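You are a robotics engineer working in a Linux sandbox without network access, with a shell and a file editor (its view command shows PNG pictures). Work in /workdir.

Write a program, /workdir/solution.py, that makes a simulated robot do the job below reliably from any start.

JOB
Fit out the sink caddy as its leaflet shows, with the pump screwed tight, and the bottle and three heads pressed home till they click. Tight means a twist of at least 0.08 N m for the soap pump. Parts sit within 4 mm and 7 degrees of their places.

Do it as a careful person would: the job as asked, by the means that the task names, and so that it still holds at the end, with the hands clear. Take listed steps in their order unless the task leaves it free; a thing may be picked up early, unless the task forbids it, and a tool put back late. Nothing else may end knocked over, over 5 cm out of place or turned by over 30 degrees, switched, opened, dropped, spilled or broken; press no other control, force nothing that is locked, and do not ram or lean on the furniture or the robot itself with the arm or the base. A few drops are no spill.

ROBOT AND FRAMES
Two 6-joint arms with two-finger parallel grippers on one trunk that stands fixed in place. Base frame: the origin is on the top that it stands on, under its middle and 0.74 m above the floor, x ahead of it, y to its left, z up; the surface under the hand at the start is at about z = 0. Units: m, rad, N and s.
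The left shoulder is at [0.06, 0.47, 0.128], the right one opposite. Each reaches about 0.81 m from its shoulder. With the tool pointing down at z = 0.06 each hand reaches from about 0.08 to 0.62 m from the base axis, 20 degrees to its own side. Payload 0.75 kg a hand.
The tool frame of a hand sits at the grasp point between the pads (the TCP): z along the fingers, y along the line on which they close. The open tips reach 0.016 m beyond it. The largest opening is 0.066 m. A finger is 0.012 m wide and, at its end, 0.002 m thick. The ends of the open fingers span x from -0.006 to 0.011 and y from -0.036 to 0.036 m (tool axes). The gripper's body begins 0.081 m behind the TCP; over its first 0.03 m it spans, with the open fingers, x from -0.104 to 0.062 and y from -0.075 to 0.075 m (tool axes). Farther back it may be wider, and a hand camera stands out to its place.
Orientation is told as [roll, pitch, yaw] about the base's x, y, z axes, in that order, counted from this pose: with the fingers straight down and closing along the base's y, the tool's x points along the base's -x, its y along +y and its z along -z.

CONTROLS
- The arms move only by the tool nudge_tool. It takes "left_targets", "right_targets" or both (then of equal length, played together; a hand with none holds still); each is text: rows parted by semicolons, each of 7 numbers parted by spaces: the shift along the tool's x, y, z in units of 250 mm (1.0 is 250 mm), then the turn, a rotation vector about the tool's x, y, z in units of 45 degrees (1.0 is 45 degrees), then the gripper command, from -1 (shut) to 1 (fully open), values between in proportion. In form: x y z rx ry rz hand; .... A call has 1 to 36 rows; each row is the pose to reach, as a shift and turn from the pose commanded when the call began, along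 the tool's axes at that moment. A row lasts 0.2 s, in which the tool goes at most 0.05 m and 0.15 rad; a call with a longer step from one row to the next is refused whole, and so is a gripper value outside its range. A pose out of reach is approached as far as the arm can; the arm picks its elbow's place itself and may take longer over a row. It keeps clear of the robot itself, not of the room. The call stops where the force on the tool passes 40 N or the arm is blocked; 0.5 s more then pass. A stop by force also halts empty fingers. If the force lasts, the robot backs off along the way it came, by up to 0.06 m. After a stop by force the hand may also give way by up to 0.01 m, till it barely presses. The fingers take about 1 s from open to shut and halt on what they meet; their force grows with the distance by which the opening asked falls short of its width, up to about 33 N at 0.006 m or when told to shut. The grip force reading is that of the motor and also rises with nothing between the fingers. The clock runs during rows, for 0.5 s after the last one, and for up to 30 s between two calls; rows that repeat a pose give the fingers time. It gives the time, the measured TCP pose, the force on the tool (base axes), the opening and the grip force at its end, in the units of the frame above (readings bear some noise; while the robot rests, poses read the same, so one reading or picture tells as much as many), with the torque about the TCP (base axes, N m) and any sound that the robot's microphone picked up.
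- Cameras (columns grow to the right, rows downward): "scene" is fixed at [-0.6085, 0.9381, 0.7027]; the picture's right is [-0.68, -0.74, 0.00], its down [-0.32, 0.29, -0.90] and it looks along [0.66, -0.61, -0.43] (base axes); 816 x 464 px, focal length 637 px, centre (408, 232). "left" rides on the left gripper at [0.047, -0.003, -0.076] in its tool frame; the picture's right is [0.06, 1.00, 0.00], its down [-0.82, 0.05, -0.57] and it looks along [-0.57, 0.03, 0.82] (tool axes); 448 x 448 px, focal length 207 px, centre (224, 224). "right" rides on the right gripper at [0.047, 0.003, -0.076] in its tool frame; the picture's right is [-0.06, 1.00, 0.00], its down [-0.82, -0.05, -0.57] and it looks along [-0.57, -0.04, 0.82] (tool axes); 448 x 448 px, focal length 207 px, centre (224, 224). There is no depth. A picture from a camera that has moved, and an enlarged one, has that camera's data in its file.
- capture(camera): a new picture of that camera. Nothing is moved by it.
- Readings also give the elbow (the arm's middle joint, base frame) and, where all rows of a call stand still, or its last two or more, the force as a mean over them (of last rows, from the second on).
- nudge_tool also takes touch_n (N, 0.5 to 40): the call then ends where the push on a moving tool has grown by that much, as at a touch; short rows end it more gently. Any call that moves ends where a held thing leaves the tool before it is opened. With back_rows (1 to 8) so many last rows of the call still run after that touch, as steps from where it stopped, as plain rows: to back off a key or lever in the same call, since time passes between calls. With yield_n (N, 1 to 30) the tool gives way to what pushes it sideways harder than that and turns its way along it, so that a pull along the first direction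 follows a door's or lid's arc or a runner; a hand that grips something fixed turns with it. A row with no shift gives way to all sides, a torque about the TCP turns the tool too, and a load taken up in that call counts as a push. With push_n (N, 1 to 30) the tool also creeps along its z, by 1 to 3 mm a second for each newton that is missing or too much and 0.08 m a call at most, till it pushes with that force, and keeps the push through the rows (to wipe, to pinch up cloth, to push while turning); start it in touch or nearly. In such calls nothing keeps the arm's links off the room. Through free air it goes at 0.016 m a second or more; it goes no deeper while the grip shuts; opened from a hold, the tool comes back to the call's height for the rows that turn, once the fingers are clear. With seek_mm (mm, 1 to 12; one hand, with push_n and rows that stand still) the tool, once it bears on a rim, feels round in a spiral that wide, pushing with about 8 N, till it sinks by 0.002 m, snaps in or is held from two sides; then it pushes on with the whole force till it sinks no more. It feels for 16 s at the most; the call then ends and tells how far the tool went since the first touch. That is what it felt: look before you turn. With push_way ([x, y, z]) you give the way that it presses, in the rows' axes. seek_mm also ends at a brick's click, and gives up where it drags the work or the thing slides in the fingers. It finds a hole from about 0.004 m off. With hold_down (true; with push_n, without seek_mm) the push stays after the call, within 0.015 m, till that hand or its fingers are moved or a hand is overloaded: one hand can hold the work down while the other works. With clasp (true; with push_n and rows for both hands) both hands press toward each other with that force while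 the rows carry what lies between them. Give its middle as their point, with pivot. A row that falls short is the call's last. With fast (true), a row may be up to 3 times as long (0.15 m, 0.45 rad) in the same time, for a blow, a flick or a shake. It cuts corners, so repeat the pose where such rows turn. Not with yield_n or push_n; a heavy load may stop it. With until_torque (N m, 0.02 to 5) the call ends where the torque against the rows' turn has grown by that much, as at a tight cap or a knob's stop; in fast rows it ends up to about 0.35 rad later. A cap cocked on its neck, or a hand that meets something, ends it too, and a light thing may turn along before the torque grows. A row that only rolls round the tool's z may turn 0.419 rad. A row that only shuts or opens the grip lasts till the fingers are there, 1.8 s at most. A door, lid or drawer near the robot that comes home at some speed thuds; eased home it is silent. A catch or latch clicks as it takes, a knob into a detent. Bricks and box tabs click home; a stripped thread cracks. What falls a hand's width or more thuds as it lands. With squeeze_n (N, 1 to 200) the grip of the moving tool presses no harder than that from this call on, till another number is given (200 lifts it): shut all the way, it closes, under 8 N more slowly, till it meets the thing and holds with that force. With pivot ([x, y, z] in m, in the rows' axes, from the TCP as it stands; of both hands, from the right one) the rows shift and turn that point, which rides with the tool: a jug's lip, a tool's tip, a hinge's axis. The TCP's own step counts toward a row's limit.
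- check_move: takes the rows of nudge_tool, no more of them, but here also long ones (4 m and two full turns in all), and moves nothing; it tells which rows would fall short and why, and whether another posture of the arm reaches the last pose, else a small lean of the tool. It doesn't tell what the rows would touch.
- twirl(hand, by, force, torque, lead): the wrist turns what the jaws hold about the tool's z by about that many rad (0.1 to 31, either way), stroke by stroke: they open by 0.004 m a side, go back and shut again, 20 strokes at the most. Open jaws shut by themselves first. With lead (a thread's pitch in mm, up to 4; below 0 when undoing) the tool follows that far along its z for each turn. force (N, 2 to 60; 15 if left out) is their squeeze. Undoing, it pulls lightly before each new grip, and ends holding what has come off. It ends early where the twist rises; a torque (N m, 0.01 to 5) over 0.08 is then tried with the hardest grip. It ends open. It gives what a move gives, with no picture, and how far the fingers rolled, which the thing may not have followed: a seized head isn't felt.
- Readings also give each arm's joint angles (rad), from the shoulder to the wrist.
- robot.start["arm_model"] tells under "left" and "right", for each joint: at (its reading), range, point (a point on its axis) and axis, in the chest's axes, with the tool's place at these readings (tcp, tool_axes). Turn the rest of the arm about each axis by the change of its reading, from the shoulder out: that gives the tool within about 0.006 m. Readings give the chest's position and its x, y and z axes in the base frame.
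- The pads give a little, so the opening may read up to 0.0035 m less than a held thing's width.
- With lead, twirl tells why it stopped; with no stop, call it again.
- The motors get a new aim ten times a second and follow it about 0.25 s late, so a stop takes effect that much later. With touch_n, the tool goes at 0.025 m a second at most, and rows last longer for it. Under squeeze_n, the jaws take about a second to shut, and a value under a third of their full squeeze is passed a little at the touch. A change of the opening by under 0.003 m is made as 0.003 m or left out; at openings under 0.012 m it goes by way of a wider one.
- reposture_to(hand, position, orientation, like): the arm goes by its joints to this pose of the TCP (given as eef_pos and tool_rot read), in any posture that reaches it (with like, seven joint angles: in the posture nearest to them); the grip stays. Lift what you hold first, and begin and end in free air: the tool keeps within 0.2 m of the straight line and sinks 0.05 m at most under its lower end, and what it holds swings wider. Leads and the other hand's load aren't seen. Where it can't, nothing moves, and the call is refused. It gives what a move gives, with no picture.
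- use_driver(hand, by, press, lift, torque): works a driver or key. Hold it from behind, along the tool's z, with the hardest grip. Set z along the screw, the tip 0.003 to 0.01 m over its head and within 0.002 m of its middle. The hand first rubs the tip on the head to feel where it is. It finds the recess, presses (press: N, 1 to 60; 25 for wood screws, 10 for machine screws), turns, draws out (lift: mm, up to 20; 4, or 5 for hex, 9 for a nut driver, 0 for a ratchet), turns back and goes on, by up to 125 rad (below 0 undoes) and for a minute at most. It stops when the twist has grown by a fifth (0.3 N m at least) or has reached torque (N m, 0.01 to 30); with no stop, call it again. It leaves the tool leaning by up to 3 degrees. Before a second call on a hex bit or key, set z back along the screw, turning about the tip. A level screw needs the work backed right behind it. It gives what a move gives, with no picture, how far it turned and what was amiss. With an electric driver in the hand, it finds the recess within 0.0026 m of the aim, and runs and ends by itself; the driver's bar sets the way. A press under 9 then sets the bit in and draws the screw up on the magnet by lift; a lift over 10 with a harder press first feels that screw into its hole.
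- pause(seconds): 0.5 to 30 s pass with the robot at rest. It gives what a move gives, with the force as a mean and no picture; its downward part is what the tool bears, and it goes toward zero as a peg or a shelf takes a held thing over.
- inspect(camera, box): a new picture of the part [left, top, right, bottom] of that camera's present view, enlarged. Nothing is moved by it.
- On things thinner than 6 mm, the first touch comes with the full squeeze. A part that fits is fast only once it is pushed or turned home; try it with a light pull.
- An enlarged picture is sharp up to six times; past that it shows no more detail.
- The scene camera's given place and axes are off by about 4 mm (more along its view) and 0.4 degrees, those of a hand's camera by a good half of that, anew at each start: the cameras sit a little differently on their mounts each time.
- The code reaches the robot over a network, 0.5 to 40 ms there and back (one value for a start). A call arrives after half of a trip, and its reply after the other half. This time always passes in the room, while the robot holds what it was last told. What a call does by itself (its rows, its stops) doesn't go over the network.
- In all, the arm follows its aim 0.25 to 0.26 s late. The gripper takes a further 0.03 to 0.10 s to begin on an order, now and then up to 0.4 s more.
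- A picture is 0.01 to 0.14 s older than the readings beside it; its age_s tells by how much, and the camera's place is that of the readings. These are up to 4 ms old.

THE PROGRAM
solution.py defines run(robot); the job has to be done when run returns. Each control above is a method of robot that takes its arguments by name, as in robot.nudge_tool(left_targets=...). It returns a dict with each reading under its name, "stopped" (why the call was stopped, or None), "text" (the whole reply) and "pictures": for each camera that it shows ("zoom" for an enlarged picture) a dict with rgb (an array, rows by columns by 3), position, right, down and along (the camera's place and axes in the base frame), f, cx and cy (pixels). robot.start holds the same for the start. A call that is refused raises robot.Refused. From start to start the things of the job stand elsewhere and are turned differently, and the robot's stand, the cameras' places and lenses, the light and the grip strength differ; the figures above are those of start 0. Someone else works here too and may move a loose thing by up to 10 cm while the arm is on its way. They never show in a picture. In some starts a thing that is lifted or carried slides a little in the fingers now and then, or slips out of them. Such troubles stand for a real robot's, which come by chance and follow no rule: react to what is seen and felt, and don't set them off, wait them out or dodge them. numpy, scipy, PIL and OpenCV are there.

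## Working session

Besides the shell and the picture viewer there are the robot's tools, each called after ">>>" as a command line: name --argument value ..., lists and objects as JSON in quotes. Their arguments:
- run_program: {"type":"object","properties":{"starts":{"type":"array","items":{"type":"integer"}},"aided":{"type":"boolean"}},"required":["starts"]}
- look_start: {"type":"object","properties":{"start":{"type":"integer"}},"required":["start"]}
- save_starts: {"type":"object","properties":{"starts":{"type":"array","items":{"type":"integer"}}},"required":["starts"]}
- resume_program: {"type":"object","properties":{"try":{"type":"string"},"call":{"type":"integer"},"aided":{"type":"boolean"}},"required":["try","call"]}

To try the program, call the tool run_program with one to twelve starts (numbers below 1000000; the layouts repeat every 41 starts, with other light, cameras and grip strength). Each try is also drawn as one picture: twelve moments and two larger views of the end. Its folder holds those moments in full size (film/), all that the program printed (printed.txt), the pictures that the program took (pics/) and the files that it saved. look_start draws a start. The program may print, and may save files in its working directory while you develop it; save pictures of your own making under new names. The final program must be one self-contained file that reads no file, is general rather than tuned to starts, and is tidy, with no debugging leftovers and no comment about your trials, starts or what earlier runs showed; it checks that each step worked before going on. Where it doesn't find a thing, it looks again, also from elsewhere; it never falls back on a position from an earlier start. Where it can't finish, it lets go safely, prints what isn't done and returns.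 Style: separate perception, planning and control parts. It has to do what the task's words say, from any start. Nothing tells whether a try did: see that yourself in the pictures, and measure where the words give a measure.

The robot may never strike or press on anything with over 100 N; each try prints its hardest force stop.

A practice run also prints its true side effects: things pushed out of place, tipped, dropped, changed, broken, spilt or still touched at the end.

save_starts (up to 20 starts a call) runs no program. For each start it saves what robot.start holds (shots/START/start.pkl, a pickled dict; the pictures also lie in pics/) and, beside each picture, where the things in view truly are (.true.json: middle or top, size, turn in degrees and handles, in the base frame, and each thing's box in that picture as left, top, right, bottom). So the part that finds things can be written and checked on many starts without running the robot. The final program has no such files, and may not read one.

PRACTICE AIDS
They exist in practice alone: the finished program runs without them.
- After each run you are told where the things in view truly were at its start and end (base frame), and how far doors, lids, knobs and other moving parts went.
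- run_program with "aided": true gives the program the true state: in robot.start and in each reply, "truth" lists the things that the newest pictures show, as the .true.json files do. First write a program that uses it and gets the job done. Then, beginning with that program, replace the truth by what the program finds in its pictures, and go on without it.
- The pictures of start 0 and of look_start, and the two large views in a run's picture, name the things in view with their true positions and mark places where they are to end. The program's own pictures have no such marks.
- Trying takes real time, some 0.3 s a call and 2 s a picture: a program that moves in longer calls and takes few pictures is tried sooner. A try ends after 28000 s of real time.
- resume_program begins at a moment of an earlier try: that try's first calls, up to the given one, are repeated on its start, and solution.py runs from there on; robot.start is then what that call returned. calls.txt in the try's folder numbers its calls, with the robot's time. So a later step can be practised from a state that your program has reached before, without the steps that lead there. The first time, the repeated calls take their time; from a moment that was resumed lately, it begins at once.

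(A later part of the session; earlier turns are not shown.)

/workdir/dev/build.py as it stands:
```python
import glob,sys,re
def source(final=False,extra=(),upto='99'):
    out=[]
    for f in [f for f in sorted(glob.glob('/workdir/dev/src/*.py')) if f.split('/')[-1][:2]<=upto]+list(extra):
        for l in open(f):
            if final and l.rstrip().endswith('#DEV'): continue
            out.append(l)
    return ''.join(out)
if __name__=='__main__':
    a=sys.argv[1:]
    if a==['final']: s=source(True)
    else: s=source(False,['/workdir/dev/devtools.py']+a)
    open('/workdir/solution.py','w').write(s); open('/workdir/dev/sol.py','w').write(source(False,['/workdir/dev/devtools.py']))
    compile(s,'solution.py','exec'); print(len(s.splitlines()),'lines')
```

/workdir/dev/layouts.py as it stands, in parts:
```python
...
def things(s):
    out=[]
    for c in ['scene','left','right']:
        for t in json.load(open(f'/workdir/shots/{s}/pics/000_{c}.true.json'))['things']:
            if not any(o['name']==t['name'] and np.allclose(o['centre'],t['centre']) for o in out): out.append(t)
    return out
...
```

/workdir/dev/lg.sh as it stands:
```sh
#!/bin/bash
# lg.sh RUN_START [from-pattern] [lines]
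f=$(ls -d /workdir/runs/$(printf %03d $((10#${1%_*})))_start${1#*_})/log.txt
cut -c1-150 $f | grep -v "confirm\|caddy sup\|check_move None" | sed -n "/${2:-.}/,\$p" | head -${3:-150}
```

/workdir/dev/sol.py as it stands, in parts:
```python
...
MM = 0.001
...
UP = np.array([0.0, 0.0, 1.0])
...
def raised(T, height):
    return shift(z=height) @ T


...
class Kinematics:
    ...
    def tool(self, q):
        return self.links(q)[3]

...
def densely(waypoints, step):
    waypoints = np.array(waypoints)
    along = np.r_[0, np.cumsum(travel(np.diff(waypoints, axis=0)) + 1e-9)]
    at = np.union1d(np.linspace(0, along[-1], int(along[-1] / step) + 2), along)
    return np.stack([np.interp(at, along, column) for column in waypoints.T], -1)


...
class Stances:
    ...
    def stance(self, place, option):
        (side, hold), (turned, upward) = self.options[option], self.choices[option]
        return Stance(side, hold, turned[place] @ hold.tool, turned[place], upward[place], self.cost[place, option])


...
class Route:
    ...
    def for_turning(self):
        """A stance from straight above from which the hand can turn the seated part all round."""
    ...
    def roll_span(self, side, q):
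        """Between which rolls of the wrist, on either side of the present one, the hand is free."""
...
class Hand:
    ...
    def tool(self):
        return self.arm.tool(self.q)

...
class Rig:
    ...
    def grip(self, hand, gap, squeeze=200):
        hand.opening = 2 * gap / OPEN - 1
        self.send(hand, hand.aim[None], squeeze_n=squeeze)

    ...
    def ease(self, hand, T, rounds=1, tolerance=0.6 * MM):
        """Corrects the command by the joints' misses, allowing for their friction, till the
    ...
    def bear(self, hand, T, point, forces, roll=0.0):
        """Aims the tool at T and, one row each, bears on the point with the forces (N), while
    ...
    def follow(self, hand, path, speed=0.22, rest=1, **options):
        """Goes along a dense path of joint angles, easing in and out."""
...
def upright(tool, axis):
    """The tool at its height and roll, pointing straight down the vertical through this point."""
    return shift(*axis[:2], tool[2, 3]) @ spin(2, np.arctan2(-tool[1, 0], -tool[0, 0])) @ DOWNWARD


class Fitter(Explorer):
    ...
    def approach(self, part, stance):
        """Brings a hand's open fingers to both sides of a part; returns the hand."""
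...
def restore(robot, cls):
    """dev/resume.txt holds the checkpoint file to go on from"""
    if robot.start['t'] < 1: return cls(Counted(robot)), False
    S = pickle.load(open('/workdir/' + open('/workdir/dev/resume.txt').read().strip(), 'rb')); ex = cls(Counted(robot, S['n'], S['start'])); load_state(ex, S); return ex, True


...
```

```bash
cd /workdir; cat dev/devtools.py; cat dev/x5.py
```

```text
# ---- dev only ----
import pickle, time, os, sys, glob, json
np.set_printoptions(suppress=True, precision=2, linewidth=200)


class Log:
    def __init__(s, robot):
        s.robot = robot; s.start = robot.start; s.Refused = robot.Refused; s.n = 0; s.log = []; s.keep('start', {}, robot.start, 0)

    def keep(s, name, kw, r, dt):
        r = dict(r); r['pictures'] = {c: {k: v for k, v in p.items() if k != 'rgb'} for c, p in r.get('pictures', {}).items()}
        s.log.append((s.n, name, kw, r, dt))

    def __getattr__(s, name):
        def f(**kw):
            t = time.time(); r = getattr(s.robot, name)(**kw); s.n += 1; s.keep(name, kw, r, time.time() - t); return r
        return f

    def save(s):
        pickle.dump(s.log, open('log.pkl', 'wb'))


def overlay(view, items, scale=2, blockers=(), robot=False, crop=None):
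    im = cv2.resize(view.rgb[..., ::-1], None, fx=scale, fy=scale, interpolation=cv2.INTER_CUBIC)
    for k, (shape, T) in enumerate(items):
        pts = apply(T, shape.outline(T, view.eye, max(1 * MM, 5 / scale * view.pixel_size(T[:3, 3])))[0])
        if not len(pts): continue
        seen = view.shows(pts, blockers) if not robot else np.ones(len(pts), bool)
        for u, s in zip(view.project(pts)[0], seen):
            if view.holds(u, 0): cv2.circle(im, tuple(((u + .5) * scale * 16 - 8).astype(int)), 14, (0, 0, 255) if s else (255, 128, 0), -1, cv2.LINE_AA, 4)
    return im


REC = []; KEPT = []


def dump(rig, groups, name='st.pkl', **extra):
    st = [(v[0].station.camera, v[0].station.joints, v[0].station.gaps, [(w.rgb, w.focal, w.centre) for w in v]) for v in groups]
    pickle.dump((st, REC, rig.robot.start, dict(errors={s: h.arm.errors for s, h in rig.hands.items()}, **extra)), open(name, 'wb'))


def true_poses(TT, colours=None):
    """poses of the kit from a truth list (dev only)"""
    P = {}; pads = 0; divs = 0
    for t in TT:
        n = t['name']; c = np.array(t['centre']); Y = spin(2, t['yaw'] * DEG)
        name = {'sink caddy': 'caddy', 'packing block': 'block', 'caddy leaflet': 'leaflet', 'dish soap bottle': 'bottle', 'soap pump': 'pump', 'pump head': 'pump head', 'dish brush handle': 'dish handle', 'cup brush handle': 'cup handle', 'dish brush head': 'dish head', 'cup brush head': 'cup head'}.get(n)
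        if n == 'washing-up pad': name = ('blue', 'yellow', 'red')[pads] + ' pad'; pads += 1
        if n == 'caddy divider': name = ('first', 'second')[divs] + ' divider'; divs += 1
        K = KINDS[name.split()[-1] if name.endswith(('pad', 'divider')) else name]
        R = Y @ (spin(2, TRUE_TURN.get(name.split()[-1] if 'pad' in name else name, 0) * DEG) @ (lying(0) if t['tilt'] > 45 else np.eye(4)))
        R[:3, 3] = c - apply(R, K.shape.centre); P[name] = R
    return P


TRUE_TURN = {'pump': 180, 'bottle': 0, 'cup head': 180}


SHOTS = [0]


def LOG(*a):
    with open('log.txt', 'a') as f: print(*a, file=f)


def SHOW(name, guess, views, ex):
    SHOTS[0] += 1; d = twist_between(guess.first, guess.frame)
    LOG('  [%d] %s sup %.2f seen %.0f moved %s mm %s deg' % (SHOTS[0], name, guess.support, guess.seen * 1e3, (d[:3] * 1e3).round(1), (d[3:] / DEG).round(1)))
    os.makedirs('see', exist_ok=True); W = ex.world; flat = lambda S: (S.planes.astype('f4'), S.sizes, S.centres, S.radii)
    thing = next(t for t in W.things.values() if name.startswith(t.name) and not name.startswith(t.name + " head"))
    pickle.dump(dict(name=thing.name, scale=np.ptp(guess.shape.points, axis=0) / np.ptp(thing.shape.points, axis=0), first=guess.first @ shift(*-guess.pivot), pose=guess.pose, prior=guess.prior, pivot=guess.pivot,
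                     views=[(cv2.imencode('.jpg', v.rgb, [1, 97])[1], v.focal, v.centre, v.station.pose, flat(v.station.robot)) for v in views],
                     others={t.name: t.pose for t in W.present(thing)}, tools=[h.tool for h in ex.hands]), open('see/%03d.pkl' % SHOTS[0], 'wb'))


def SNAP(ex, hand, tag):
    SHOTS[0] += 1; os.makedirs('see', exist_ok=True); LOG('  [%d] snap %s' % (SHOTS[0], tag))
    p = apply(hand.tool, 0.03 * UP) + 0.07 * np.vstack([np.eye(3), -np.eye(3)])
    cv2.imwrite('see/%03d.jpg' % SHOTS[0], np.vstack([cv2.resize(ex.rig.close_up(ex.rig.station('scene'), p).rgb[..., ::-1], (788, 448)), np.pad(ex.rig.picture(ex.rig.station(hand.side)).rgb[..., ::-1], ((0, 0), (0, 340), (0, 0)))]))


class Counted:
    def __init__(s, robot, n=0, start=None):
        s.robot = robot; s.start = start or robot.start; s.Refused = robot.Refused; s.n = n; s.sounds = []; s.truths = []; s.last = robot.start; s.keys = set(s.start) | {'text', 'stopped', 'left_mean force', 'right_mean force'}

    def __getattr__(s, name):
        def f(**kw):
            s.n += 1; r = getattr(s.robot, name)(**kw)
            if 'left_eef_pos' in r: s.last = r
            new = {k: v for k, v in r.items() if k not in s.keys and not any(w in k for w in ('truth', 'times;', 'allow a turn', 'taken', 'so far'))}
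            if 'heard' in r: s.sounds.append(r['heard'])
            if r.get('truth'): s.truth = r['truth']; s.truths.append((s.n, r['truth']))
            if r['stopped'] or new: LOG('   call', s.n, name, r['stopped'], new)
            return r
        return f


def checkpoint(ex, tag):
    R = ex.rig.robot; W = ex.world
    S = dict(n=R.n, clicks=(ex.rig.clicks, ex.rig.pops, ex.unheard), start=R.start, edges=W.edges, surveys=ex.surveys, things={n: (t.pose, t.rider_of and t.rider_of.name, t.packed, t.fitted, t.fast) for n, t in W.things.items()},
             hands={h.side: (h.arm.errors, h.q, h.gap, h.aim, h.opening, h.adrift, h.load and (h.load.part.name, (h.load.hold.tool, h.load.hold.width), h.load.pose, h.load.gap)) for h in ex.hands})
    pickle.dump(S, open('cp_%d.pkl' % R.n, 'wb')); LOG('CHECKPOINT', tag, R.n, 't', R.last['t'], 'cpu %.0f' % time.process_time())


def restore(robot, cls):
    """dev/resume.txt holds the checkpoint file to go on from"""
    if robot.start['t'] < 1: return cls(Counted(robot)), False
    S = pickle.load(open('/workdir/' + open('/workdir/dev/resume.txt').read().strip(), 'rb')); ex = cls(Counted(robot, S['n'], S['start'])); load_state(ex, S); return ex, True


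def load_state(ex, S):
    W = ex.world; W.edges = S['edges']; ex.surveys = S.get('surveys', 1)
    for n, (T, r, *more) in S['things'].items():
        t = W.things[n]; t.sought = True; t.pose = T; t.rider_of = r and W.things[r]
        if more: t.packed, t.fitted, t.fast = (more + [False])[:3]
        else: t.fitted = bool(t.parent) and t.rider_of is t.parent
    for h in ex.hands:
        e, h.q, h.gap, h.aim, h.opening, h.adrift, l = S['hands'][h.side]; h.arm.set_errors(e)
        h.load = l and Load(W.things[l[0]], next((k for k in W.things[l[0]].kind.holds if np.allclose(k.tool, l[1][0])), Hold(*l[1])), l[2], l[3])
    ex.rig.clicks, ex.rig.pops, ex.unheard = S.get("clicks", (S.get("latches", 0), 0, 0)); ex.remap()


def MOVE(hand, reply):
    with open('moves.pkl', 'ab') as f: pickle.dump((hand.side, hand.aim, hand.q, hand.arm.droop(hand.q), hand.arm.jacobian(hand.q).T @ np.r_[hand.force, reply[hand.side + '_wrist_torque']], hand.force, bool(hand.load)), f)


def run(robot):
    cv2.setNumThreads(1); job, resumed = restore(robot, Job)
    if resumed: job.prepare = lambda: None
    job.work()
    print(*job.rig.robot.sounds)
    checkpoint(job, 'end')
    job.rig.robot.capture(camera='scene'); pickle.dump(job.rig.robot.truths, open('truths.pkl', 'wb'))
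    LOG('END', job.rig.robot.n, job.rig.robot.last['t'], 'cpu %.0f' % time.process_time())


def run(robot):
    cv2.setNumThreads(1); ex, resumed = restore(robot, Fitter)
    if not resumed:
        ex.rise(); ov = ex.get_bearings(); ex.take_stock(ov); dump(ex.rig, ov, caddy=ex.caddy.pose); checkpoint(ex, 'stock')
    for part in list(ex.things.values())[5:7]:
        if part.rider_of is part.parent: continue
        print('==', part.name)
        while True:
            hand = next((h for h in ex.hands if h.load), None)
            if hand is None:
                st = ex.route(part, {}).from_rest(); ex.pick(part, st); hand = ex.rig.hands[st.side]; checkpoint(ex, 'picked')
            what, st = ex.route(part, {}).from_hand(hand.side, hand.load.hold)
            if what == 'table': ex.set_down(hand, st); continue
            h = ex.insert(hand, st); print('height', h * 1e3); checkpoint(ex, 'down')
            ex.let_go(hand, st, part.parent); ex.verify(hand, part)
            checkpoint(ex, part.name); break
    print(ex.rig.robot.last['text'])
```

```bash
cd /workdir; cat > dev/x8.py <<'E'


def run(robot):
    cv2.setNumThreads(1); J, resumed = restore(robot, Job); R = J.rig.robot
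    part = J.world.things['pump']
    def tr(tag):
        R.capture(camera='scene'); print(tag, R.n, R.sounds, [(t['name'][:9], t['centre'], t['tilt'], t['yaw']) for t in R.truth if t['name'] in ('soap pump', 'dish soap bottle')])
    tr('start')
    route = J.route(part); stance = route.for_turning()
    hand = J.approach(part, stance); axis = (part.pose @ stance.hold.tool)[:3, 3]
    start, end = route.roll_span(hand.side, hand.q)[::int(hand.arm.sign)]
    J.rig.follow(hand, densely([hand.q, np.r_[hand.q[:5], end]], 0.02))
    J.rig.ease(hand, upright(hand.tool, axis), 3, 1 * MM)
    J.rig.grip(hand, 0, 26); tr('gripped')
    for k in range(10):
        T = upright(hand.tool, axis)
        J.rig.bear(hand, T, T[:3, 3], np.tile(0 * UP, (5, 1)), -hand.arm.sign * 0.3)
        tr('back %s %s %.2f' % (hand.tool[:3, 3] * 1e3, hand.force, hand.torque[2]))
    for k in range(4):
        J.rig.ease(hand, raised(hand.tool, 3 * MM), 2, 1 * MM); tr('up %s %s' % (hand.tool[:3, 3] * 1e3, hand.force))
E
echo runs/063_start37/cp_307.pkl > dev/resume.txt; python3 dev/build.py dev/x8.py
```

```text
2941 lines
```

>>> resume_program --try "063_start37" --call 307 --aided true

```text
start 37: the program crashed; ended at 507 s after 32 calls; force stops 0; side effects: caddy pump is still touched; picture: runs/064_start37/film.png
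truly, at the start (base frame, m): sink caddy middle [0.29, 0.05, 0.021], turned -90.0 degrees; caddy divider middle [0.42, 0.422, 0.032], turned -79.0 degrees; caddy divider middle [0.429, 0.378, 0.032], turned -79.0 degrees; washing-up pad middle [0.241, 0.503, 0.013], turned 50.0 degrees; washing-up pad middle [0.221, 0.367, 0.013], turned 109.0 degrees; washing-up pad middle [0.286, 0.273, 0.013], turned 109.0 degrees; dish brush handle middle [0.293, -0.158, 0.054], turned -57.0 degrees; cup brush handle middle [0.233, -0.22, 0.064], turned -80.0 degrees; dish soap bottle middle [0.405, 0.041, 0.027], turned -131.0 degrees; soap pump middle [0.11, 0.245, 0.017], turned 114.0 degrees; pump head middle [0.196, 0.026, 0.011], turned -112.0 degrees; cup brush head middle [0.156, -0.063, 0.02], turned 112.0 degrees; packing block middle [0.429, 0.378, 0.034], turned -79.0 degrees; caddy leaflet middle [0.552, 0.025, 0.133], turned -94.0 degrees
truly, at the end (base frame, m): sink caddy middle [0.293, 0.044, 0.021], turned -91.0 degrees; caddy divider middle [0.293, 0.049, 0.038], turned 89.0 degrees; caddy divider middle [0.294, 0.084, 0.038], turned -91.0 degrees; washing-up pad middle [0.241, 0.503, 0.013], turned 50.0 degrees; washing-up pad middle [0.221, 0.367, 0.013], turned 109.0 degrees; washing-up pad middle [0.286, 0.273, 0.013], turned 109.0 degrees; dish brush handle middle [0.293, -0.158, 0.054], turned -57.0 degrees; cup brush handle middle [0.233, -0.22, 0.064], turned -80.0 degrees; dish soap bottle middle [0.295, 0.155, 0.061], turned 179.0 degrees; soap pump middle [0.294, 0.147, 0.092], turned -91.0 degrees; pump head middle [0.196, 0.026, 0.011], turned -112.0 degrees; dish brush head middle [0.096, -0.33, 0.022], turned -10.0 degrees; cup brush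 head middle [0.156, -0.063, 0.02], turned 112.0 degrees; packing block middle [0.429, 0.378, 0.034], turned -79.0 degrees; caddy leaflet middle [0.552, 0.025, 0.133], turned -94.0 degrees
start 308 [] [('dish soap', [0.29, 0.163, 0.058], 0, 180.0), ('soap pump', [0.289, 0.157, 0.091], 0, -90.0)]
gripped 324 [] [('dish soap', [0.29, 0.163, 0.058], 0, 180.0), ('soap pump', [0.289, 0.157, 0.091], 0, -90.0)]
back [289.37 156.74 122.96] [-0.1  0.9  2.7] -0.23 326 [] [('dish soap', [0.29, 0.163, 0.058], 0, 180.0), ('soap pump', [0.289, 0.157, 0.091], 0, -90.0)]
back [290.7  156.56 122.96] [ 2.2  1.5 -0.8] -0.49 328 ['pop'] [('dish soap', [0.29, 0.163, 0.058], 0, -178.0), ('soap pump', [0.288, 0.157, 0.091], 0, -88.0)]
back [292.81 157.86 122.94] [1.7 0.2 0.5] -0.28 330 ['pop'] [('dish soap', [0.289, 0.163, 0.058], 0, -178.0), ('soap pump', [0.288, 0.157, 0.091], 0, -88.0)]
back [294.03 159.44 122.64] [1.8 1.9 3.8] -0.24 332 ['pop'] [('dish soap', [0.289, 0.163, 0.058], 0, -178.0), ('soap pump', [0.288, 0.157, 0.091], 0, -88.0)]
back [296.32 163.74 122.56] [0.  7.3 6.9] -0.24 334 ['pop'] [('dish soap', [0.289, 0.163, 0.058], 0, -178.0), ('soap pump', [0.288, 0.157, 0.091], 0, -88.0)]
back [296.14 168.73 122.53] [-3.5 12.2  9.7] -0.37 336 ['pop'] [('dish soap', [0.289, 0.163, 0.058], 0, -178.0), ('soap pump', [0.288, 0.157, 0.09], 0, -88.0)]
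back [295.41 168.38 122.74] [-3.2 14.5  8.6] -0.20 338 ['pop', 'pop'] [('dish soap', [0.291, 0.158, 0.061], 4, -180.0), ('soap pump', [0.289, 0.151, 0.093], 4, -90.0)]
Traceback (most recent call last):
  File "solution.py", line 2938, in run
    J.rig.bear(hand, T, T[:3, 3], np.tile(0 * UP, (5, 1)), -hand.arm.sign * 0.3)
    ~~~~~~~~~~^^^^^^^^^^^^^^^^^^^^^^^^^^^^^^^^^^^^^^^^^^^^^^^^^^^^^^^^^^^^^^^^^^
  File "solution.py", line 1975, in bear
    self.send(hand, np.vstack([ramp, aims]))
    ~~~~~~~~~^^^^^^^^^^^^^^^^^^^^^^^^^^^^^^^
  File "solution.py", line 1918, in send
    raise Trouble(reply["stopped"] or "the arm fell short of a pose")
<run_path>.Trouble: stopped in row 5 (left hand): the held thing left the tool; the commanded pose is now the measured one
```

```bash
cd /workdir; cat > solution.py <<'E'
import numpy as np
def run(robot):
    def tr(tag, r=None):
        c = robot.capture(camera='scene')
        print(tag, r and (r['right_finger_gap'], r['right_finger_force'], r['right_eef_pos'], r['right_wrist_force'], r.get('heard')), [(t['centre'], t['tilt']) for t in c['truth'] if t['name'] in ('soap pump', 'dish soap bottle')])
    tr('start', robot.start)
    tr('wait', robot.pause(seconds=1))
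    for gap in (27, 30, 33, 36, 39, 46):
        tr(gap, robot.nudge_tool(right_targets='0 0 0 0 0 0 %f' % (2 * gap / 66 - 1)))
E
sed -n 296,302p runs/063_start37/calls.txt | cut -c1-260
```

```text
296 457.1 s nudge_tool
297 458.3 s nudge_tool
298 459.4 s nudge_tool
299 462.8 s nudge_tool
300 463.9 s nudge_tool
301 464.8 s nudge_tool
302 467.2 s nudge_tool
```

>>> resume_program --try "063_start37" --call 299 --aided true

```text
start 37: the program ran to its end; ended at 471 s after 15 calls; force stops 0; side effects: none; picture: runs/065_start37/film.png
truly, at the start (base frame, m): sink caddy middle [0.29, 0.05, 0.021], turned -90.0 degrees; caddy divider middle [0.42, 0.422, 0.032], turned -79.0 degrees; caddy divider middle [0.429, 0.378, 0.032], turned -79.0 degrees; washing-up pad middle [0.241, 0.503, 0.013], turned 50.0 degrees; washing-up pad middle [0.221, 0.367, 0.013], turned 109.0 degrees; washing-up pad middle [0.286, 0.273, 0.013], turned 109.0 degrees; dish brush handle middle [0.293, -0.158, 0.054], turned -57.0 degrees; cup brush handle middle [0.233, -0.22, 0.064], turned -80.0 degrees; dish soap bottle middle [0.405, 0.041, 0.027], turned -131.0 degrees; soap pump middle [0.11, 0.245, 0.017], turned 114.0 degrees; pump head middle [0.196, 0.026, 0.011], turned -112.0 degrees; cup brush head middle [0.156, -0.063, 0.02], turned 112.0 degrees; packing block middle [0.429, 0.378, 0.034], turned -79.0 degrees; caddy leaflet middle [0.552, 0.025, 0.133], turned -94.0 degrees
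truly, at the end (base frame, m): sink caddy middle [0.29, 0.05, 0.021], turned -90.0 degrees; caddy divider middle [0.289, 0.055, 0.038], turned 90.0 degrees; caddy divider middle [0.29, 0.09, 0.038], turned -90.0 degrees; washing-up pad middle [0.241, 0.503, 0.013], turned 50.0 degrees; washing-up pad middle [0.221, 0.367, 0.013], turned 109.0 degrees; washing-up pad middle [0.286, 0.273, 0.013], turned 109.0 degrees; dish brush handle middle [0.293, -0.158, 0.054], turned -57.0 degrees; cup brush handle middle [0.233, -0.22, 0.064], turned -80.0 degrees; dish soap bottle middle [0.29, 0.163, 0.058], turned 180.0 degrees; soap pump middle [0.29, 0.163, 0.089], turned -81.0 degrees; pump head middle [0.196, 0.026, 0.011], turned -112.0 degrees; cup brush head middle [0.156, -0.063, 0.02], turned 112.0 degrees; packing block middle [0.429, 0.378, 0.034], turned -79.0 degrees; caddy leaflet middle [0.552, 0.025, 0.133], turned -94.0 degrees
start (0.0328, 32.8, [0.2842, 0.1596, 0.11], [0.6, 1.4, -0.1], None) [([0.29, 0.163, 0.058], 0), ([0.289, 0.161, 0.092], 0)]
wait (0.0328, 33.4, [0.2842, 0.1596, 0.1099], [0.7, 0.8, 0.0], None) [([0.29, 0.163, 0.058], 0), ([0.289, 0.161, 0.091], 0)]
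27 (0.0328, 32.5, [0.2842, 0.1596, 0.1099], [0.3, 0.6, 0.5], None) [([0.29, 0.163, 0.058], 0), ([0.289, 0.161, 0.091], 0)]
30 (0.033, 20.3, [0.2842, 0.1596, 0.1098], [-0.2, -0.6, -0.7], None) [([0.29, 0.163, 0.058], 0), ([0.289, 0.161, 0.091], 0)]
33 (0.033, 31.2, [0.2853, 0.1595, 0.1098], [1.6, 2.0, 2.4], None) [([0.29, 0.163, 0.058], 0), ([0.29, 0.163, 0.089], 0)]
36 (0.0357, 0.0, [0.2852, 0.1594, 0.1095], [1.1, 1.1, 0.0], None) [([0.29, 0.163, 0.058], 0), ([0.29, 0.163, 0.089], 0)]
39 (0.0388, 0.1, [0.2852, 0.1594, 0.1093], [0.5, 0.4, -0.1], None) [([0.29, 0.163, 0.058], 0), ([0.29, 0.163, 0.089], 0)]
46 (0.0457, 0.1, [0.2849, 0.1592, 0.1089], [-1.3, -2.3, 0.0], None) [([0.29, 0.163, 0.058], 0), ([0.29, 0.163, 0.089], 0)]
```

```bash
cd /workdir; cat > dev/x8.py <<'E'


def run(robot):
    cv2.setNumThreads(1); J, resumed = restore(robot, Job); R = J.rig.robot
    part = J.world.things['pump']
    def tr(tag):
        R.capture(camera='scene'); print(tag, R.n, R.sounds, [(t['centre'], t['tilt'], t['yaw']) for t in R.truth if t['name'] in ('soap pump', 'dish soap bottle')])
    tr('start')
    route = J.route(part); stance = route.for_turning()
    hand = J.approach(part, stance); axis = (part.pose @ stance.hold.tool)[:3, 3]
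    J.rig.grip(hand, 0); tr('gripped'); T = hand.tool
    for f in ((0, 0, -15), (0, 0, -30), (0, 5, -30), (0, 10, -30), (0, 15, -35), (0, 20, -35), (8, 10, -35), (-8, 10, -35), (0, 0, 0)):
        J.rig.bear(hand, T, T[:3, 3], np.tile(np.array(f, float), (4, 1)))
        tr('%s %s %s' % (f, hand.tool[:3, 3] * 1e3, hand.force))
E
python3 dev/build.py dev/x8.py
```

```text
2935 lines
```

>>> resume_program --try "063_start37" --call 307 --aided true

```text
start 37: the program ran to its end; ended at 499 s after 31 calls; force stops 0; side effects: caddy bottle is still touched; caddy pump is still touched; picture: runs/066_start37/film.png
truly, at the start (base frame, m): sink caddy middle [0.29, 0.05, 0.021], turned -90.0 degrees; caddy divider middle [0.42, 0.422, 0.032], turned -79.0 degrees; caddy divider middle [0.429, 0.378, 0.032], turned -79.0 degrees; washing-up pad middle [0.241, 0.503, 0.013], turned 50.0 degrees; washing-up pad middle [0.221, 0.367, 0.013], turned 109.0 degrees; washing-up pad middle [0.286, 0.273, 0.013], turned 109.0 degrees; dish brush handle middle [0.293, -0.158, 0.054], turned -57.0 degrees; cup brush handle middle [0.233, -0.22, 0.064], turned -80.0 degrees; dish soap bottle middle [0.405, 0.041, 0.027], turned -131.0 degrees; soap pump middle [0.11, 0.245, 0.017], turned 114.0 degrees; pump head middle [0.196, 0.026, 0.011], turned -112.0 degrees; cup brush head middle [0.156, -0.063, 0.02], turned 112.0 degrees; packing block middle [0.429, 0.378, 0.034], turned -79.0 degrees; caddy leaflet middle [0.552, 0.025, 0.133], turned -94.0 degrees
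truly, at the end (base frame, m): sink caddy middle [0.286, 0.05, 0.021], turned -92.0 degrees; caddy divider middle [0.286, 0.054, 0.038], turned 88.0 degrees; caddy divider middle [0.287, 0.089, 0.038], turned -92.0 degrees; washing-up pad middle [0.241, 0.503, 0.013], turned 50.0 degrees; washing-up pad middle [0.221, 0.367, 0.013], turned 109.0 degrees; washing-up pad middle [0.286, 0.273, 0.013], turned 109.0 degrees; dish brush handle middle [0.293, -0.158, 0.054], turned -57.0 degrees; cup brush handle middle [0.233, -0.22, 0.064], turned -80.0 degrees; dish soap bottle middle [0.29, 0.162, 0.059], turned 178.0 degrees; soap pump middle [0.288, 0.157, 0.091], turned -92.0 degrees; pump head middle [0.196, 0.026, 0.011], turned -112.0 degrees; dish brush head middle [0.096, -0.33, 0.022], turned -10.0 degrees; cup brush head middle [0.156, -0.063, 0.02], turned 112.0 degrees; packing block middle [0.429, 0.378, 0.034], turned -79.0 degrees; caddy leaflet middle [0.552, 0.025, 0.133], turned -94.0 degrees
start 308 [] [([0.29, 0.163, 0.058], 0, 180.0), ([0.289, 0.157, 0.091], 0, -90.0)]
gripped 320 [] [([0.29, 0.163, 0.058], 0, 180.0), ([0.289, 0.157, 0.091], 0, -90.0)]
(0, 0, -15) [289.35 156.35 119.3 ] [ 0.13 -0.44 17.35] 322 [] [([0.29, 0.163, 0.058], 0, 180.0), ([0.289, 0.157, 0.091], 0, -90.0)]
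(0, 0, -30) [289.36 156.35 119.3 ] [ 0.23 -0.69 29.46] 324 [] [([0.29, 0.163, 0.058], 0, 180.0), ([0.289, 0.157, 0.09], 0, -90.0)]
(0, 5, -30) [289.34 156.45 119.19] [  0.67 -10.34  29.45] 326 [] [([0.29, 0.163, 0.058], 0, 180.0), ([0.289, 0.157, 0.09], 0, -90.0)]
(0, 10, -30) [289.22 156.57 118.86] [  1.35 -20.35  23.53] 328 [] [([0.29, 0.163, 0.058], 0, 180.0), ([0.289, 0.157, 0.09], 0, -90.0)]
(0, 15, -35) [292.37 168.88 108.58] [  1.42 -20.89  21.14] 330 [] [([0.29, 0.163, 0.058], 0, 180.0), ([0.288, 0.158, 0.09], 0, -90.0)]
(0, 20, -35) [291.94 170.77 108.53] [ -2.8  -24.3   23.17] 332 [] [([0.29, 0.165, 0.058], 0, 178.0), ([0.288, 0.159, 0.09], 0, -92.0)]
(8, 10, -35) [293.34 170.8  108.59] [-14.88  -7.71  29.29] 334 [] [([0.29, 0.165, 0.058], 1, 178.0), ([0.289, 0.159, 0.091], 1, -92.0)]
(-8, 10, -35) [292.32 171.21 108.25] [ 9.33 -4.86 24.42] 336 [] [([0.29, 0.165, 0.058], 0, 178.0), ([0.288, 0.159, 0.09], 0, -92.0)]
(0, 0, 0) [292.41 168.49 108.76] [-1.68  7.61  0.17] 338 [] [([0.29, 0.162, 0.059], 0, 178.0), ([0.288, 0.157, 0.091], 0, -92.0)]
```

```bash
cd /workdir; dev/lg.sh 63_27 "CHECKPOINT second" 150 | grep -v "candidate\|  at \|bear"
```

```text
CHECKPOINT second divider 214 t 292.7 cpu 36
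   route second divider hand 2.47
   pick left lean 30 up 0.0 cost 0.53 [418.59 211.6   62.81]
  [13] block sup 0.57 seen 822 moved [1.4 0.2 0. ] mm [0.  0.  0.1] deg
  [14] second divider sup 1.00 seen 144 moved [-0.3 -0.4 -0.4] mm [ 0.3 -0.2 -0.2] deg
  [15] second divider sup 1.00 seen 112 moved [-0.4  0.5  0.5] mm [-1.4 -0.1  2.3] deg
   eased in [-1.14  0.09  1.53] [-2.6  1.9 -0.8]
   grasp gap 0.0029
  [16] second divider in the hand sup 0.99 seen 150 moved [-0.5  0.6 -0.1] mm [-0.3 -0.2  0. ] deg
CHECKPOINT picked 231 t 320.0 cpu 43
   route second divider hand 1.95
   hand left lean 30 up 0.0 cost 0.26 [200.    24.25 266.36]
  [17] second divider in the hand sup 0.97 seen 118 moved [0.2 0.  0.1] mm [ 0.1  0.2 -0.1] deg
  [18] second divider in the other hand sup 0.97 seen 228 moved [-1.4  2.8  0.6] mm [-0.3 -0.2 -0.2] deg
  [19] second divider in the other hand sup 0.99 seen 224 moved [-0.3  0.4  0.2] mm [-0.6  0.1  0.2] deg
   eased in [ 1.74 -0.13 -7.78] [-0.2  0.   1.4]
TROUBLE 249 the fingers met something on their way in
   call 252 nudge_tool stopped in row 5 (left hand): the arm was blocked (hand on the other arm); the commanded pose is now the measured one {'stopped
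TROUBLE 252 stopped in row 5 (left hand): the arm was blocked (hand on the other arm); the commanded pose is now the measured one
   call 256 nudge_tool stopped in row 5 (left hand): the arm was blocked (hand on the other arm); the commanded pose is now the measured one {'stopped
TROUBLE 256 stopped in row 5 (left hand): the arm was blocked (hand on the other arm); the commanded pose is now the measured one
   call 260 nudge_tool stopped in row 5 (left hand): the arm was blocked (hand on the other arm); the commanded pose is now the measured one {'stopped
TROUBLE 260 stopped in row 5 (left hand): the arm was blocked (hand on the other arm); the commanded pose is now the measured one
   seek blue pad [342.17 340.03  27.6 ]
   seek pump [430.51  80.23  17.01]
CHECKPOINT second divider 321 t 429.2 cpu 50
   route second divider hand 1.95
   hand left lean 30 up 0.0 cost 0.26 [200.    24.25 266.36]
  [20] second divider in the hand sup 0.97 seen 120 moved [0.  0.2 0.2] mm [ 0.   0.  -0.1] deg
  [21] second divider in the other hand sup 0.96 seen 218 moved [-1.1 -0.1  0. ] mm [-0.1 -0.1 -0.2] deg
  [22] second divider in the other hand sup 0.99 seen 222 moved [0.7 1.5 1.1] mm [ 0.1 -1.1 -1. ] deg
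   eased in [-0.05  1.53  1.93] [0.7 3.7 0.8]
   grasp gap 0.0029
  [23] second divider in the hand sup 0.94 seen 170 moved [ 0.  -1.  -0.8] mm [ 0.8 -0.6 -1.8] deg
   route second divider seat 0.23
   seat right lean 30 up 0.0 cost 0.23 [ 256.62 -194.39   66.45]
  [24] second divider in the hand sup 0.90 seen 164 moved [ 0.1 -0.4  0.6] mm [ 1.1 -1.   1.8] deg
  [27] second divider sup 0.93 seen 756 moved [ 0.1 -0.2  2. ] mm [1.9 0.2 0.2] deg
TROUBLE 398 the second divider does not go in
CHECKPOINT second divider 398 t 554.8 cpu 52
   route second divider seat 0.73
   seat right lean 30 up 0.0 cost 0.23 [ 255.97 -195.03   66.36]
  [28] second divider in the hand sup 0.91 seen 156 moved [ 0.1  1.8 -0.1] mm [ 2.3 -0.2 -0.3] deg
  [31] second divider sup 0.93 seen 740 moved [-0.1 -2.  -0.7] mm [-0.2  0.1  0.4] deg
TROUBLE 453 the second divider does not go in
CHECKPOINT end 464 t 661.5 cpu 54
END 465 661.5 cpu 54
```

View /workdir/runs/063_start27/film.png

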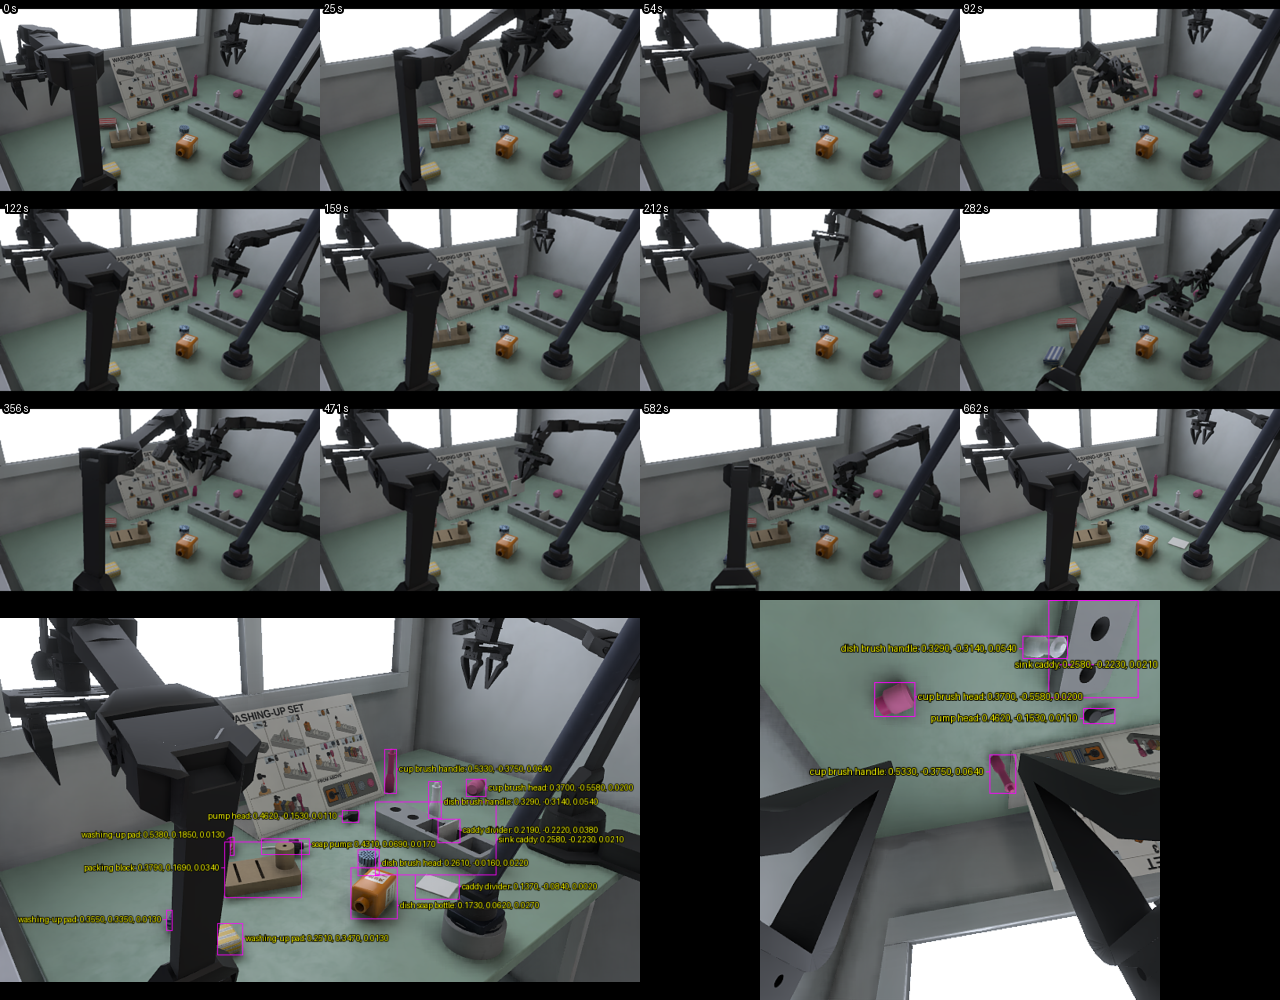

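```bash
cd /workdir; dev/lg.sh 63_27 "route second divider seat 0.23" 75 | grep -v "candidate"; dev/lg.sh 63_41 "CHECKPOINT second" 200 | grep -v "candidate\|at 0.0\|at 4.0" | cut -c1-110 | sed -n 1,100p
```

```text
   route second divider seat 0.23
   seat right lean 30 up 0.0 cost 0.23 [ 256.62 -194.39   66.45]
  [24] second divider in the hand sup 0.90 seen 164 moved [ 0.1 -0.4  0.6] mm [ 1.1 -1.   1.8] deg
  [27] second divider sup 0.93 seen 756 moved [ 0.1 -0.2  2. ] mm [1.9 0.2 0.2] deg
   at 4.0 [ 0.08 -0.38 35.53] [-0.3 -0.6 -1.8]
   at 0.0 [ 1.37  1.52 34.55] [-0.1  0.9  0.1]
   at -3.0 [ 1.56  3.26 31.85] [0.8 0.7 0.6]
   bear 2.5 [ 1.71 27.38 45.99] [-0.3 -0.2 -0.7] 0.0029
   at 4.0 [ 1.54  4.83 38.33] [0.3 0.4 0.8]
   at 0.0 [-1.44 -0.86 32.08] [-0.9  1.7  4.3]
   at -3.0 [-1.04 -0.64 31.86] [-1.1  1.9  9.3]
   bear 2.5 [ 1.8  30.48 44.99] [1.9 3.6 0.1] 0.0029
   at 4.0 [-0.68  0.26 39.87] [ 1.1  3.1 -0.1]
   at 0.0 [ 0.21  0.5  39.56] [-0.7 -0.7  1.3]
   at -3.0 [ 0.36  0.93 32.09] [-0.3  1.   5.7]
   bear 2.5 [ 1.49 28.46 45.36] [ 0.2 -0.8 -0.9] 0.0029
   at 4.0 [ 2.24  1.51 37.78] [1.  0.3 0.3]
   at 0.0 [ 1.27 -0.29 34.13] [0.5 1.5 6.6]
   at -3.0 [ 0.45 -0.28 32.06] [-0.2 -0.4 16.7]
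   bear 2.5 [ 0.36 29.52 45.93] [ 0.4  1.2 -1.1] 0.0029
   at 4.0 [-0.02  0.72 36.84] [-0.6  0.1  0.5]
   at 0.0 [ 0.75  2.15 36.2 ] [ 1.3  0.6 -0.5]
   at -3.0 [ 0.43  0.75 31.82] [0.7 1.2 6.3]
   bear 2.5 [ 1.65 27.91 44.88] [ 0.8  1.  -1.6] 0.0029
   at 4.0 [ 0.89  3.21 39.78] [-1.4 -2.3  0.3]
   at 0.0 [ 2.85  4.77 33.5 ] [-1.1 -0.2  0.5]
   at -3.0 [ 2.11  2.89 32.12] [ 2.2  4.3 11.1]
   bear 2.5 [ 2.02 28.27 46.19] [-0.7 -0.7 -0.7] 0.0029
TROUBLE 398 the second divider does not go in
CHECKPOINT second divider 398 t 554.8 cpu 52
   route second divider seat 0.73
   seat right lean 30 up 0.0 cost 0.23 [ 255.97 -195.03   66.36]
  [28] second divider in the hand sup 0.91 seen 156 moved [ 0.1  1.8 -0.1] mm [ 2.3 -0.2 -0.3] deg
  [31] second divider sup 0.93 seen 740 moved [-0.1 -2.  -0.7] mm [-0.2  0.1  0.4] deg
   at 4.0 [ 0.35  0.   37.44] [ 1.4  1.  -0.9]
   at 0.0 [-0.88  0.8  35.53] [0.8 0.1 0.6]
   at -3.0 [-0.08  2.12 31.95] [-0.9  0.3  4.9]
   bear 2.5 [ 2.13 28.85 45.39] [ 1.9  2.2 -0.3] 0.0029
   at 4.0 [ 0.24  0.72 36.96] [ 0.1  0.3 -0.5]
   at 0.0 [ 0.21  2.53 35.85] [-0.3 -0.1  0.5]
   at -3.0 [ 0.62  2.47 31.71] [-0.1 -0.3  3.5]
   bear 2.5 [ 1.74 28.51 44.72] [-0.5  0.7 -1. ] 0.0029
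   at 4.0 [-0.9   0.41 35.79] [-1.4 -2.1 -0.3]
   at 0.0 [ 0.74 -0.13 32.66] [-1.1 -2.   0.8]
   at -3.0 [ 1.64  1.24 31.8 ] [-0.7  0.   7. ]
   bear 2.5 [ 2.38 28.38 45.73] [ 0.1  1.  -1.8] 0.0029
   at 4.0 [ 1.69  2.52 37.24] [ 0.2  0.8 -0.4]
   at 0.0 [ 2.31  1.47 34.25] [0.5 0.5 0.6]
   at -3.0 [ 1.67  0.62 32.11] [ 1.8  2.6 12.2]
   bear 2.5 [ 1.64 28.24 46.35] [ 0.4  0.4 -0.1] 0.0029
   at 4.0 [ 0.27  0.74 36.98] [ 0.7  0.6 -0.2]
   at 0.0 [ 1.05  0.23 33.88] [0.4 0.5 2. ]
   at -3.0 [ 0.    0.02 30.48] [-0.4  0.8  0.9]
   bear 2.5 [ 2.16 28.72 44.18] [ 0.1  1.2 -0.8] 0.0029
   at 4.0 [-0.56  2.09 36.15] [ 0.3  1.2 -1.3]
   at 0.0 [-0.07  1.91 36.27] [0.  0.9 0.1]
   at -3.0 [ 0.46  1.91 32.66] [-0.7  0.7  1.2]
   bear 2.5 [ 1.99 28.8  46.76] [1.1 1.7 0.2] 0.0029
TROUBLE 453 the second divider does not go in
CHECKPOINT end 464 t 661.5 cpu 54
END 465 661.5 cpu 54
CHECKPOINT second divider 181 t 283.6 cpu 28
   pick left lean 0 up 0.0 cost 0.01 [396.38 418.4   61.72]
  [13] block sup 0.82 seen 784 moved [-0.7  0.2 -0. ] mm [0.  0.  0.1] deg
  [14] second divider sup 1.00 seen 140 moved [-0.4 -0.2  1.3] mm [ 0.2 -0.1 -0.1] deg
  [15] second divider sup 1.00 seen 142 moved [-0.2 -0.   0.3] mm [0.1 0.  0. ] deg
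   eased in [-0.08 -0.65  0.28] [ 0.7 -0.3  1. ]
   grasp gap 0.0029
  [16] second divider in the hand sup 1.00 seen 126 moved [ 0.2 -0.3 -0.7] mm [ 0.3 -0.3 -0.1] deg
CHECKPOINT picked 195 t 306.3 cpu 34
   seat left lean 0 up 0.0 cost 0.07 [372.77  43.26  68.5 ]
  [17] second divider in the hand sup 0.98 seen 126 moved [-0.2  0.   0.2] mm [-0.  -0.3  0. ] deg
  [20] second divider sup 0.97 seen 634 moved [-0.   0.2 -0.1] mm [ 1.6  0.  -0. ] deg
   at -3.0 [ 0.1  -1.51 31.91] [ 0.5 -0.1 11.5]
   bear 2.5 [-0.21 -0.89 32.28] [0.  1.2 3.7] 0.0029
   at -3.0 [ 0.79  0.16 31.96] [-0.4  1.3  7.7]
   bear 2.5 [ 0.27  0.07 31.86] [ 0.4 -0.3  6.4] 0.0029
   at -3.0 [-0.32 -1.68 32.02] [-0.7  0.3  8.7]
   bear 2.5 [-0.4  -1.08 32.09] [-1.7  0.5  3.3] 0.0029
   at -3.0 [ 0.44  0.24 31.81] [ 0.  -0.5 10. ]
   bear 2.5 [ 0.08  1.15 30.56] [-0.4  0.4 -0.9] 0.0029
   at -3.0 [ 0.95 -0.65 32.08] [-0.2  1.  11.3]
   bear 2.5 [ 0.98 -0.69 32.09] [-0.5 -0.9  6. ] 0.0029
   at -3.0 [-1.34 -1.26 31.91] [-0.4 -0.1 11.7]
   bear 2.5 [-0.95 -1.29 31.93] [ 0.2 -2.4  6.4] 0.0029
TROUBLE 238 the second divider does not go in
CHECKPOINT second divider 238 t 365.2 cpu 35
   route second divider seat 0.57
   seat left lean 0 up 0.0 cost 0.07 [373.1   43.24  68.5 ]
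  [21] second divider in the hand sup 1.00 seen 124 moved [-0.4 -0.   1.4] mm [-0.2  1.8 -0. ] deg
  [24] second divider sup 0.96 seen 638 moved [ 0.1  0.1 -1.3] mm [ 0.9 -2.  -0. ] deg
   at -3.0 [-0.03 -0.81 32.28] [-1.6  1.1  8. ]
   bear 2.5 [ 1.02  1.35 32.22] [-2.   1.7  3.7] 0.0029
   at -3.0 [-0.21 -0.86 32.04] [-1.7  1.3  8.6]
   bear 2.5 [-0.23 -0.66 31.95] [ 1.5 -0.8  5.6] 0.0029
   at -3.0 [ 1.06 -1.   32.05] [-0.8 -0.2  8.8]
   bear 2.5 [ 0.97 -0.69 32.06] [ 1.3 -1.1  5.5] 0.0029
   at -3.0 [-0.53 -0.42 32.26] [-1.4  1.   5. ]
   bear 2.5 [-0.98 -0.56 32.24] [ 1.4 -1.5  8.4] 0.0029
   at -3.0 [ 1.2  -0.1  32.01] [-1.2  0.9 10.2]
   bear 2.5 [ 1.34  0.31 32.05] [ 1.8 -1.2  7.1] 0.0029
   at -3.0 [-0.3   0.38 32.17] [0.1 1.9 8.7]
   bear 2.5 [-0.26  0.71 32.14] [ 0.4 -0.7  8.1] 0.0029
TROUBLE 287 the second divider does not go in
CHECKPOINT second divider 287 t 424.3 cpu 36
   route second divider seat 1.07
   seat left lean 0 up 0.0 cost 0.07 [373.37  43.16  68.5 ]
  [25] second divider in the hand sup 0.93 seen 136 moved [-0.7 -0.   2.1] mm [-0.2  2.6  0.2] deg
  [28] second divider sup 0.94 seen 678 moved [ 0.8 -0.  -1.8] mm [ 0.3 -2.5  0. ] deg
   at -3.0 [ 0.46 -0.54 32.37] [-0.8  0.6 10.2]
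   bear 2.5 [ 0.34 -0.37 32.36] [ 1.  -1.2  5.6] 0.0029
   at -3.0 [ 1.19 -0.38 32.28] [ 1.3  0.5 12.6]
   bear 2.5 [ 1.12 -0.1  32.22] [0. 0. 5.] 0.0029
   at -3.0 [-0.56 -1.95 32.41] [ 2.  -1.6 10.8]
   bear 2.5 [-0.45 -1.22 32.4 ] [ 1.5 -1.2  7.3] 0.0029
   at -3.0 [-0.28 -0.65 32.09] [-1.   0.3 11.9]
   bear 2.5 [-0.29 -0.44 32.09] [ 0.7 -1.1  6.5] 0.0029
   at -3.0 [-0.3   0.24 32.35] [-3.1  2.4  3.5]
   bear 2.5 [ 0.36  0.12 32.16] [-1.1  0.5  5. ] 0.0029
   at -3.0 [ 0.24  1.14 31.44] [-2.8  4.7  3. ]
   bear 2.5 [ 0.31  1.24 31.26] [-0.9  0.6  6.2] 0.0029
TROUBLE 336 the second divider does not go in
CHECKPOINT second divider 336 t 483.8 cpu 37
   route second divider seat 1.57
   seat left lean 0 up 0.0 cost 0.07 [373.05  43.2   68.5 ]
  [29] second divider in the hand sup 0.94 seen 138 moved [-0.7  0.1  2.2] mm [-0.3  3.  -0.1] deg
  [32] second divider sup 0.93 seen 680 moved [ 0.8 -0.  -2.1] mm [ 0.3 -3.2  0.1] deg
   at -3.0 [ 0.11 -0.96 32.23] [-1.4 -0.2 10.4]
   bear 2.5 [ 0.14 -0.92 32.14] [-1.8  1.   4.5] 0.0029
   at -3.0 [ 0.06 -0.85 32.13] [ 1.  -1.2 12.4]
   bear 2.5 [ 0.15 -0.31 32.04] [ 1.8 -1.1  8. ] 0.0029
   at -3.0 [ 0.48 -1.24 32.11] [ 3.1 -3.1  5.2]
   bear 2.5 [ 0.02 -0.93 32.13] [ 2.  -1.6  5.4] 0.0029
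   at -3.0 [ 0.44  0.75 31.59] [-0.8  0.5 11.1]
   bear 2.5 [-0.76  1.12 29.49] [ 0.  -0.1 -0.4] 0.0029
   bear 2.0 [-0.57  1.83 26.68] [-2.   1.6 -0.7] 0.0029
   bear 2.0 [-1.36  1.35 19.72] [-2.1  2.4 -0.4] 0.0029
   bear 2.0 [-1.27  1.57 16.82] [-1.1  2.4 -1.1] 0.0029
   bear 2.0 [-1.61  1.52 14.38] [-1.9  1.8 -0.6] 0.0029
   bear 2.0 [-1.55  1.39 11.3 ] [-1.   0.8  0.7] 0.0029
   bear 2.0 [-0.62  1.23  9.91] [ 0.8 -1.4  4.1] 0.0029
   bear 2.0 [-0.35  1.22  9.39] [-0.4  1.1  3. ] 0.0029
   bear 3.5 [-0.02  1.37  7.82] [-0.2 -0.2  4.2] 0.0029
   bear 2.7 [0.06 0.81 6.61] [ 1.  -0.9  5. ] 0.0029
   bear 2.1 [-0.07  0.8   6.3 ] [-1.2  1.6  3.8] 0.0029
   bear 3.6 [-0.08  0.99  5.02] [ 0.2 -0.8  5.6] 0.0029
   bear 3.0 [-0.08  0.98  4.3 ] [0.5 0.6 5.7] 0.0029
   bear 4.5 [-0.    0.77  2.6 ] [-1.8  0.8  4.4] 0.0029
   bear 3.6 [-0.2   0.62  1.  ] [ 1.5 -1.   8. ] 0.0029
   bear 2.8 [-0.28  0.61  0.52] [ 0.2 -1.   6.1] 0.0029
   bear 0.5 [-0.29  0.52  0.52] [-0.99  0.73  0.49] 0.0029
  [33] snap down
  [36] second divider sup 0.99 seen 415 moved [-0.  -0.3 -0. ] mm [-0.6 -0.2  0. ] deg
   misfit [0.12 0.85 0.31]
CHECKPOINT released 390 t 573.8 cpu 40
CHECKPOINT bottle 390 t 573.8 cpu 40
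   route bottle seat 0.69
   pick left lean 48 up 0.0 cost 0.19 [220.39 510.11  28.81]
  [37] bottle sup 1.00 seen 382 moved [-0.8 -1.7  0. ] mm [ 0.  -0.   0.1] deg
  [38] bottle sup 0.96 seen 378 moved [-0.3 -0.2  0. ] mm [ 0.  -0.  -0.2] deg
   eased in [ 0.16  0.2  -0.71] [0.3 1.1 0.7]
```

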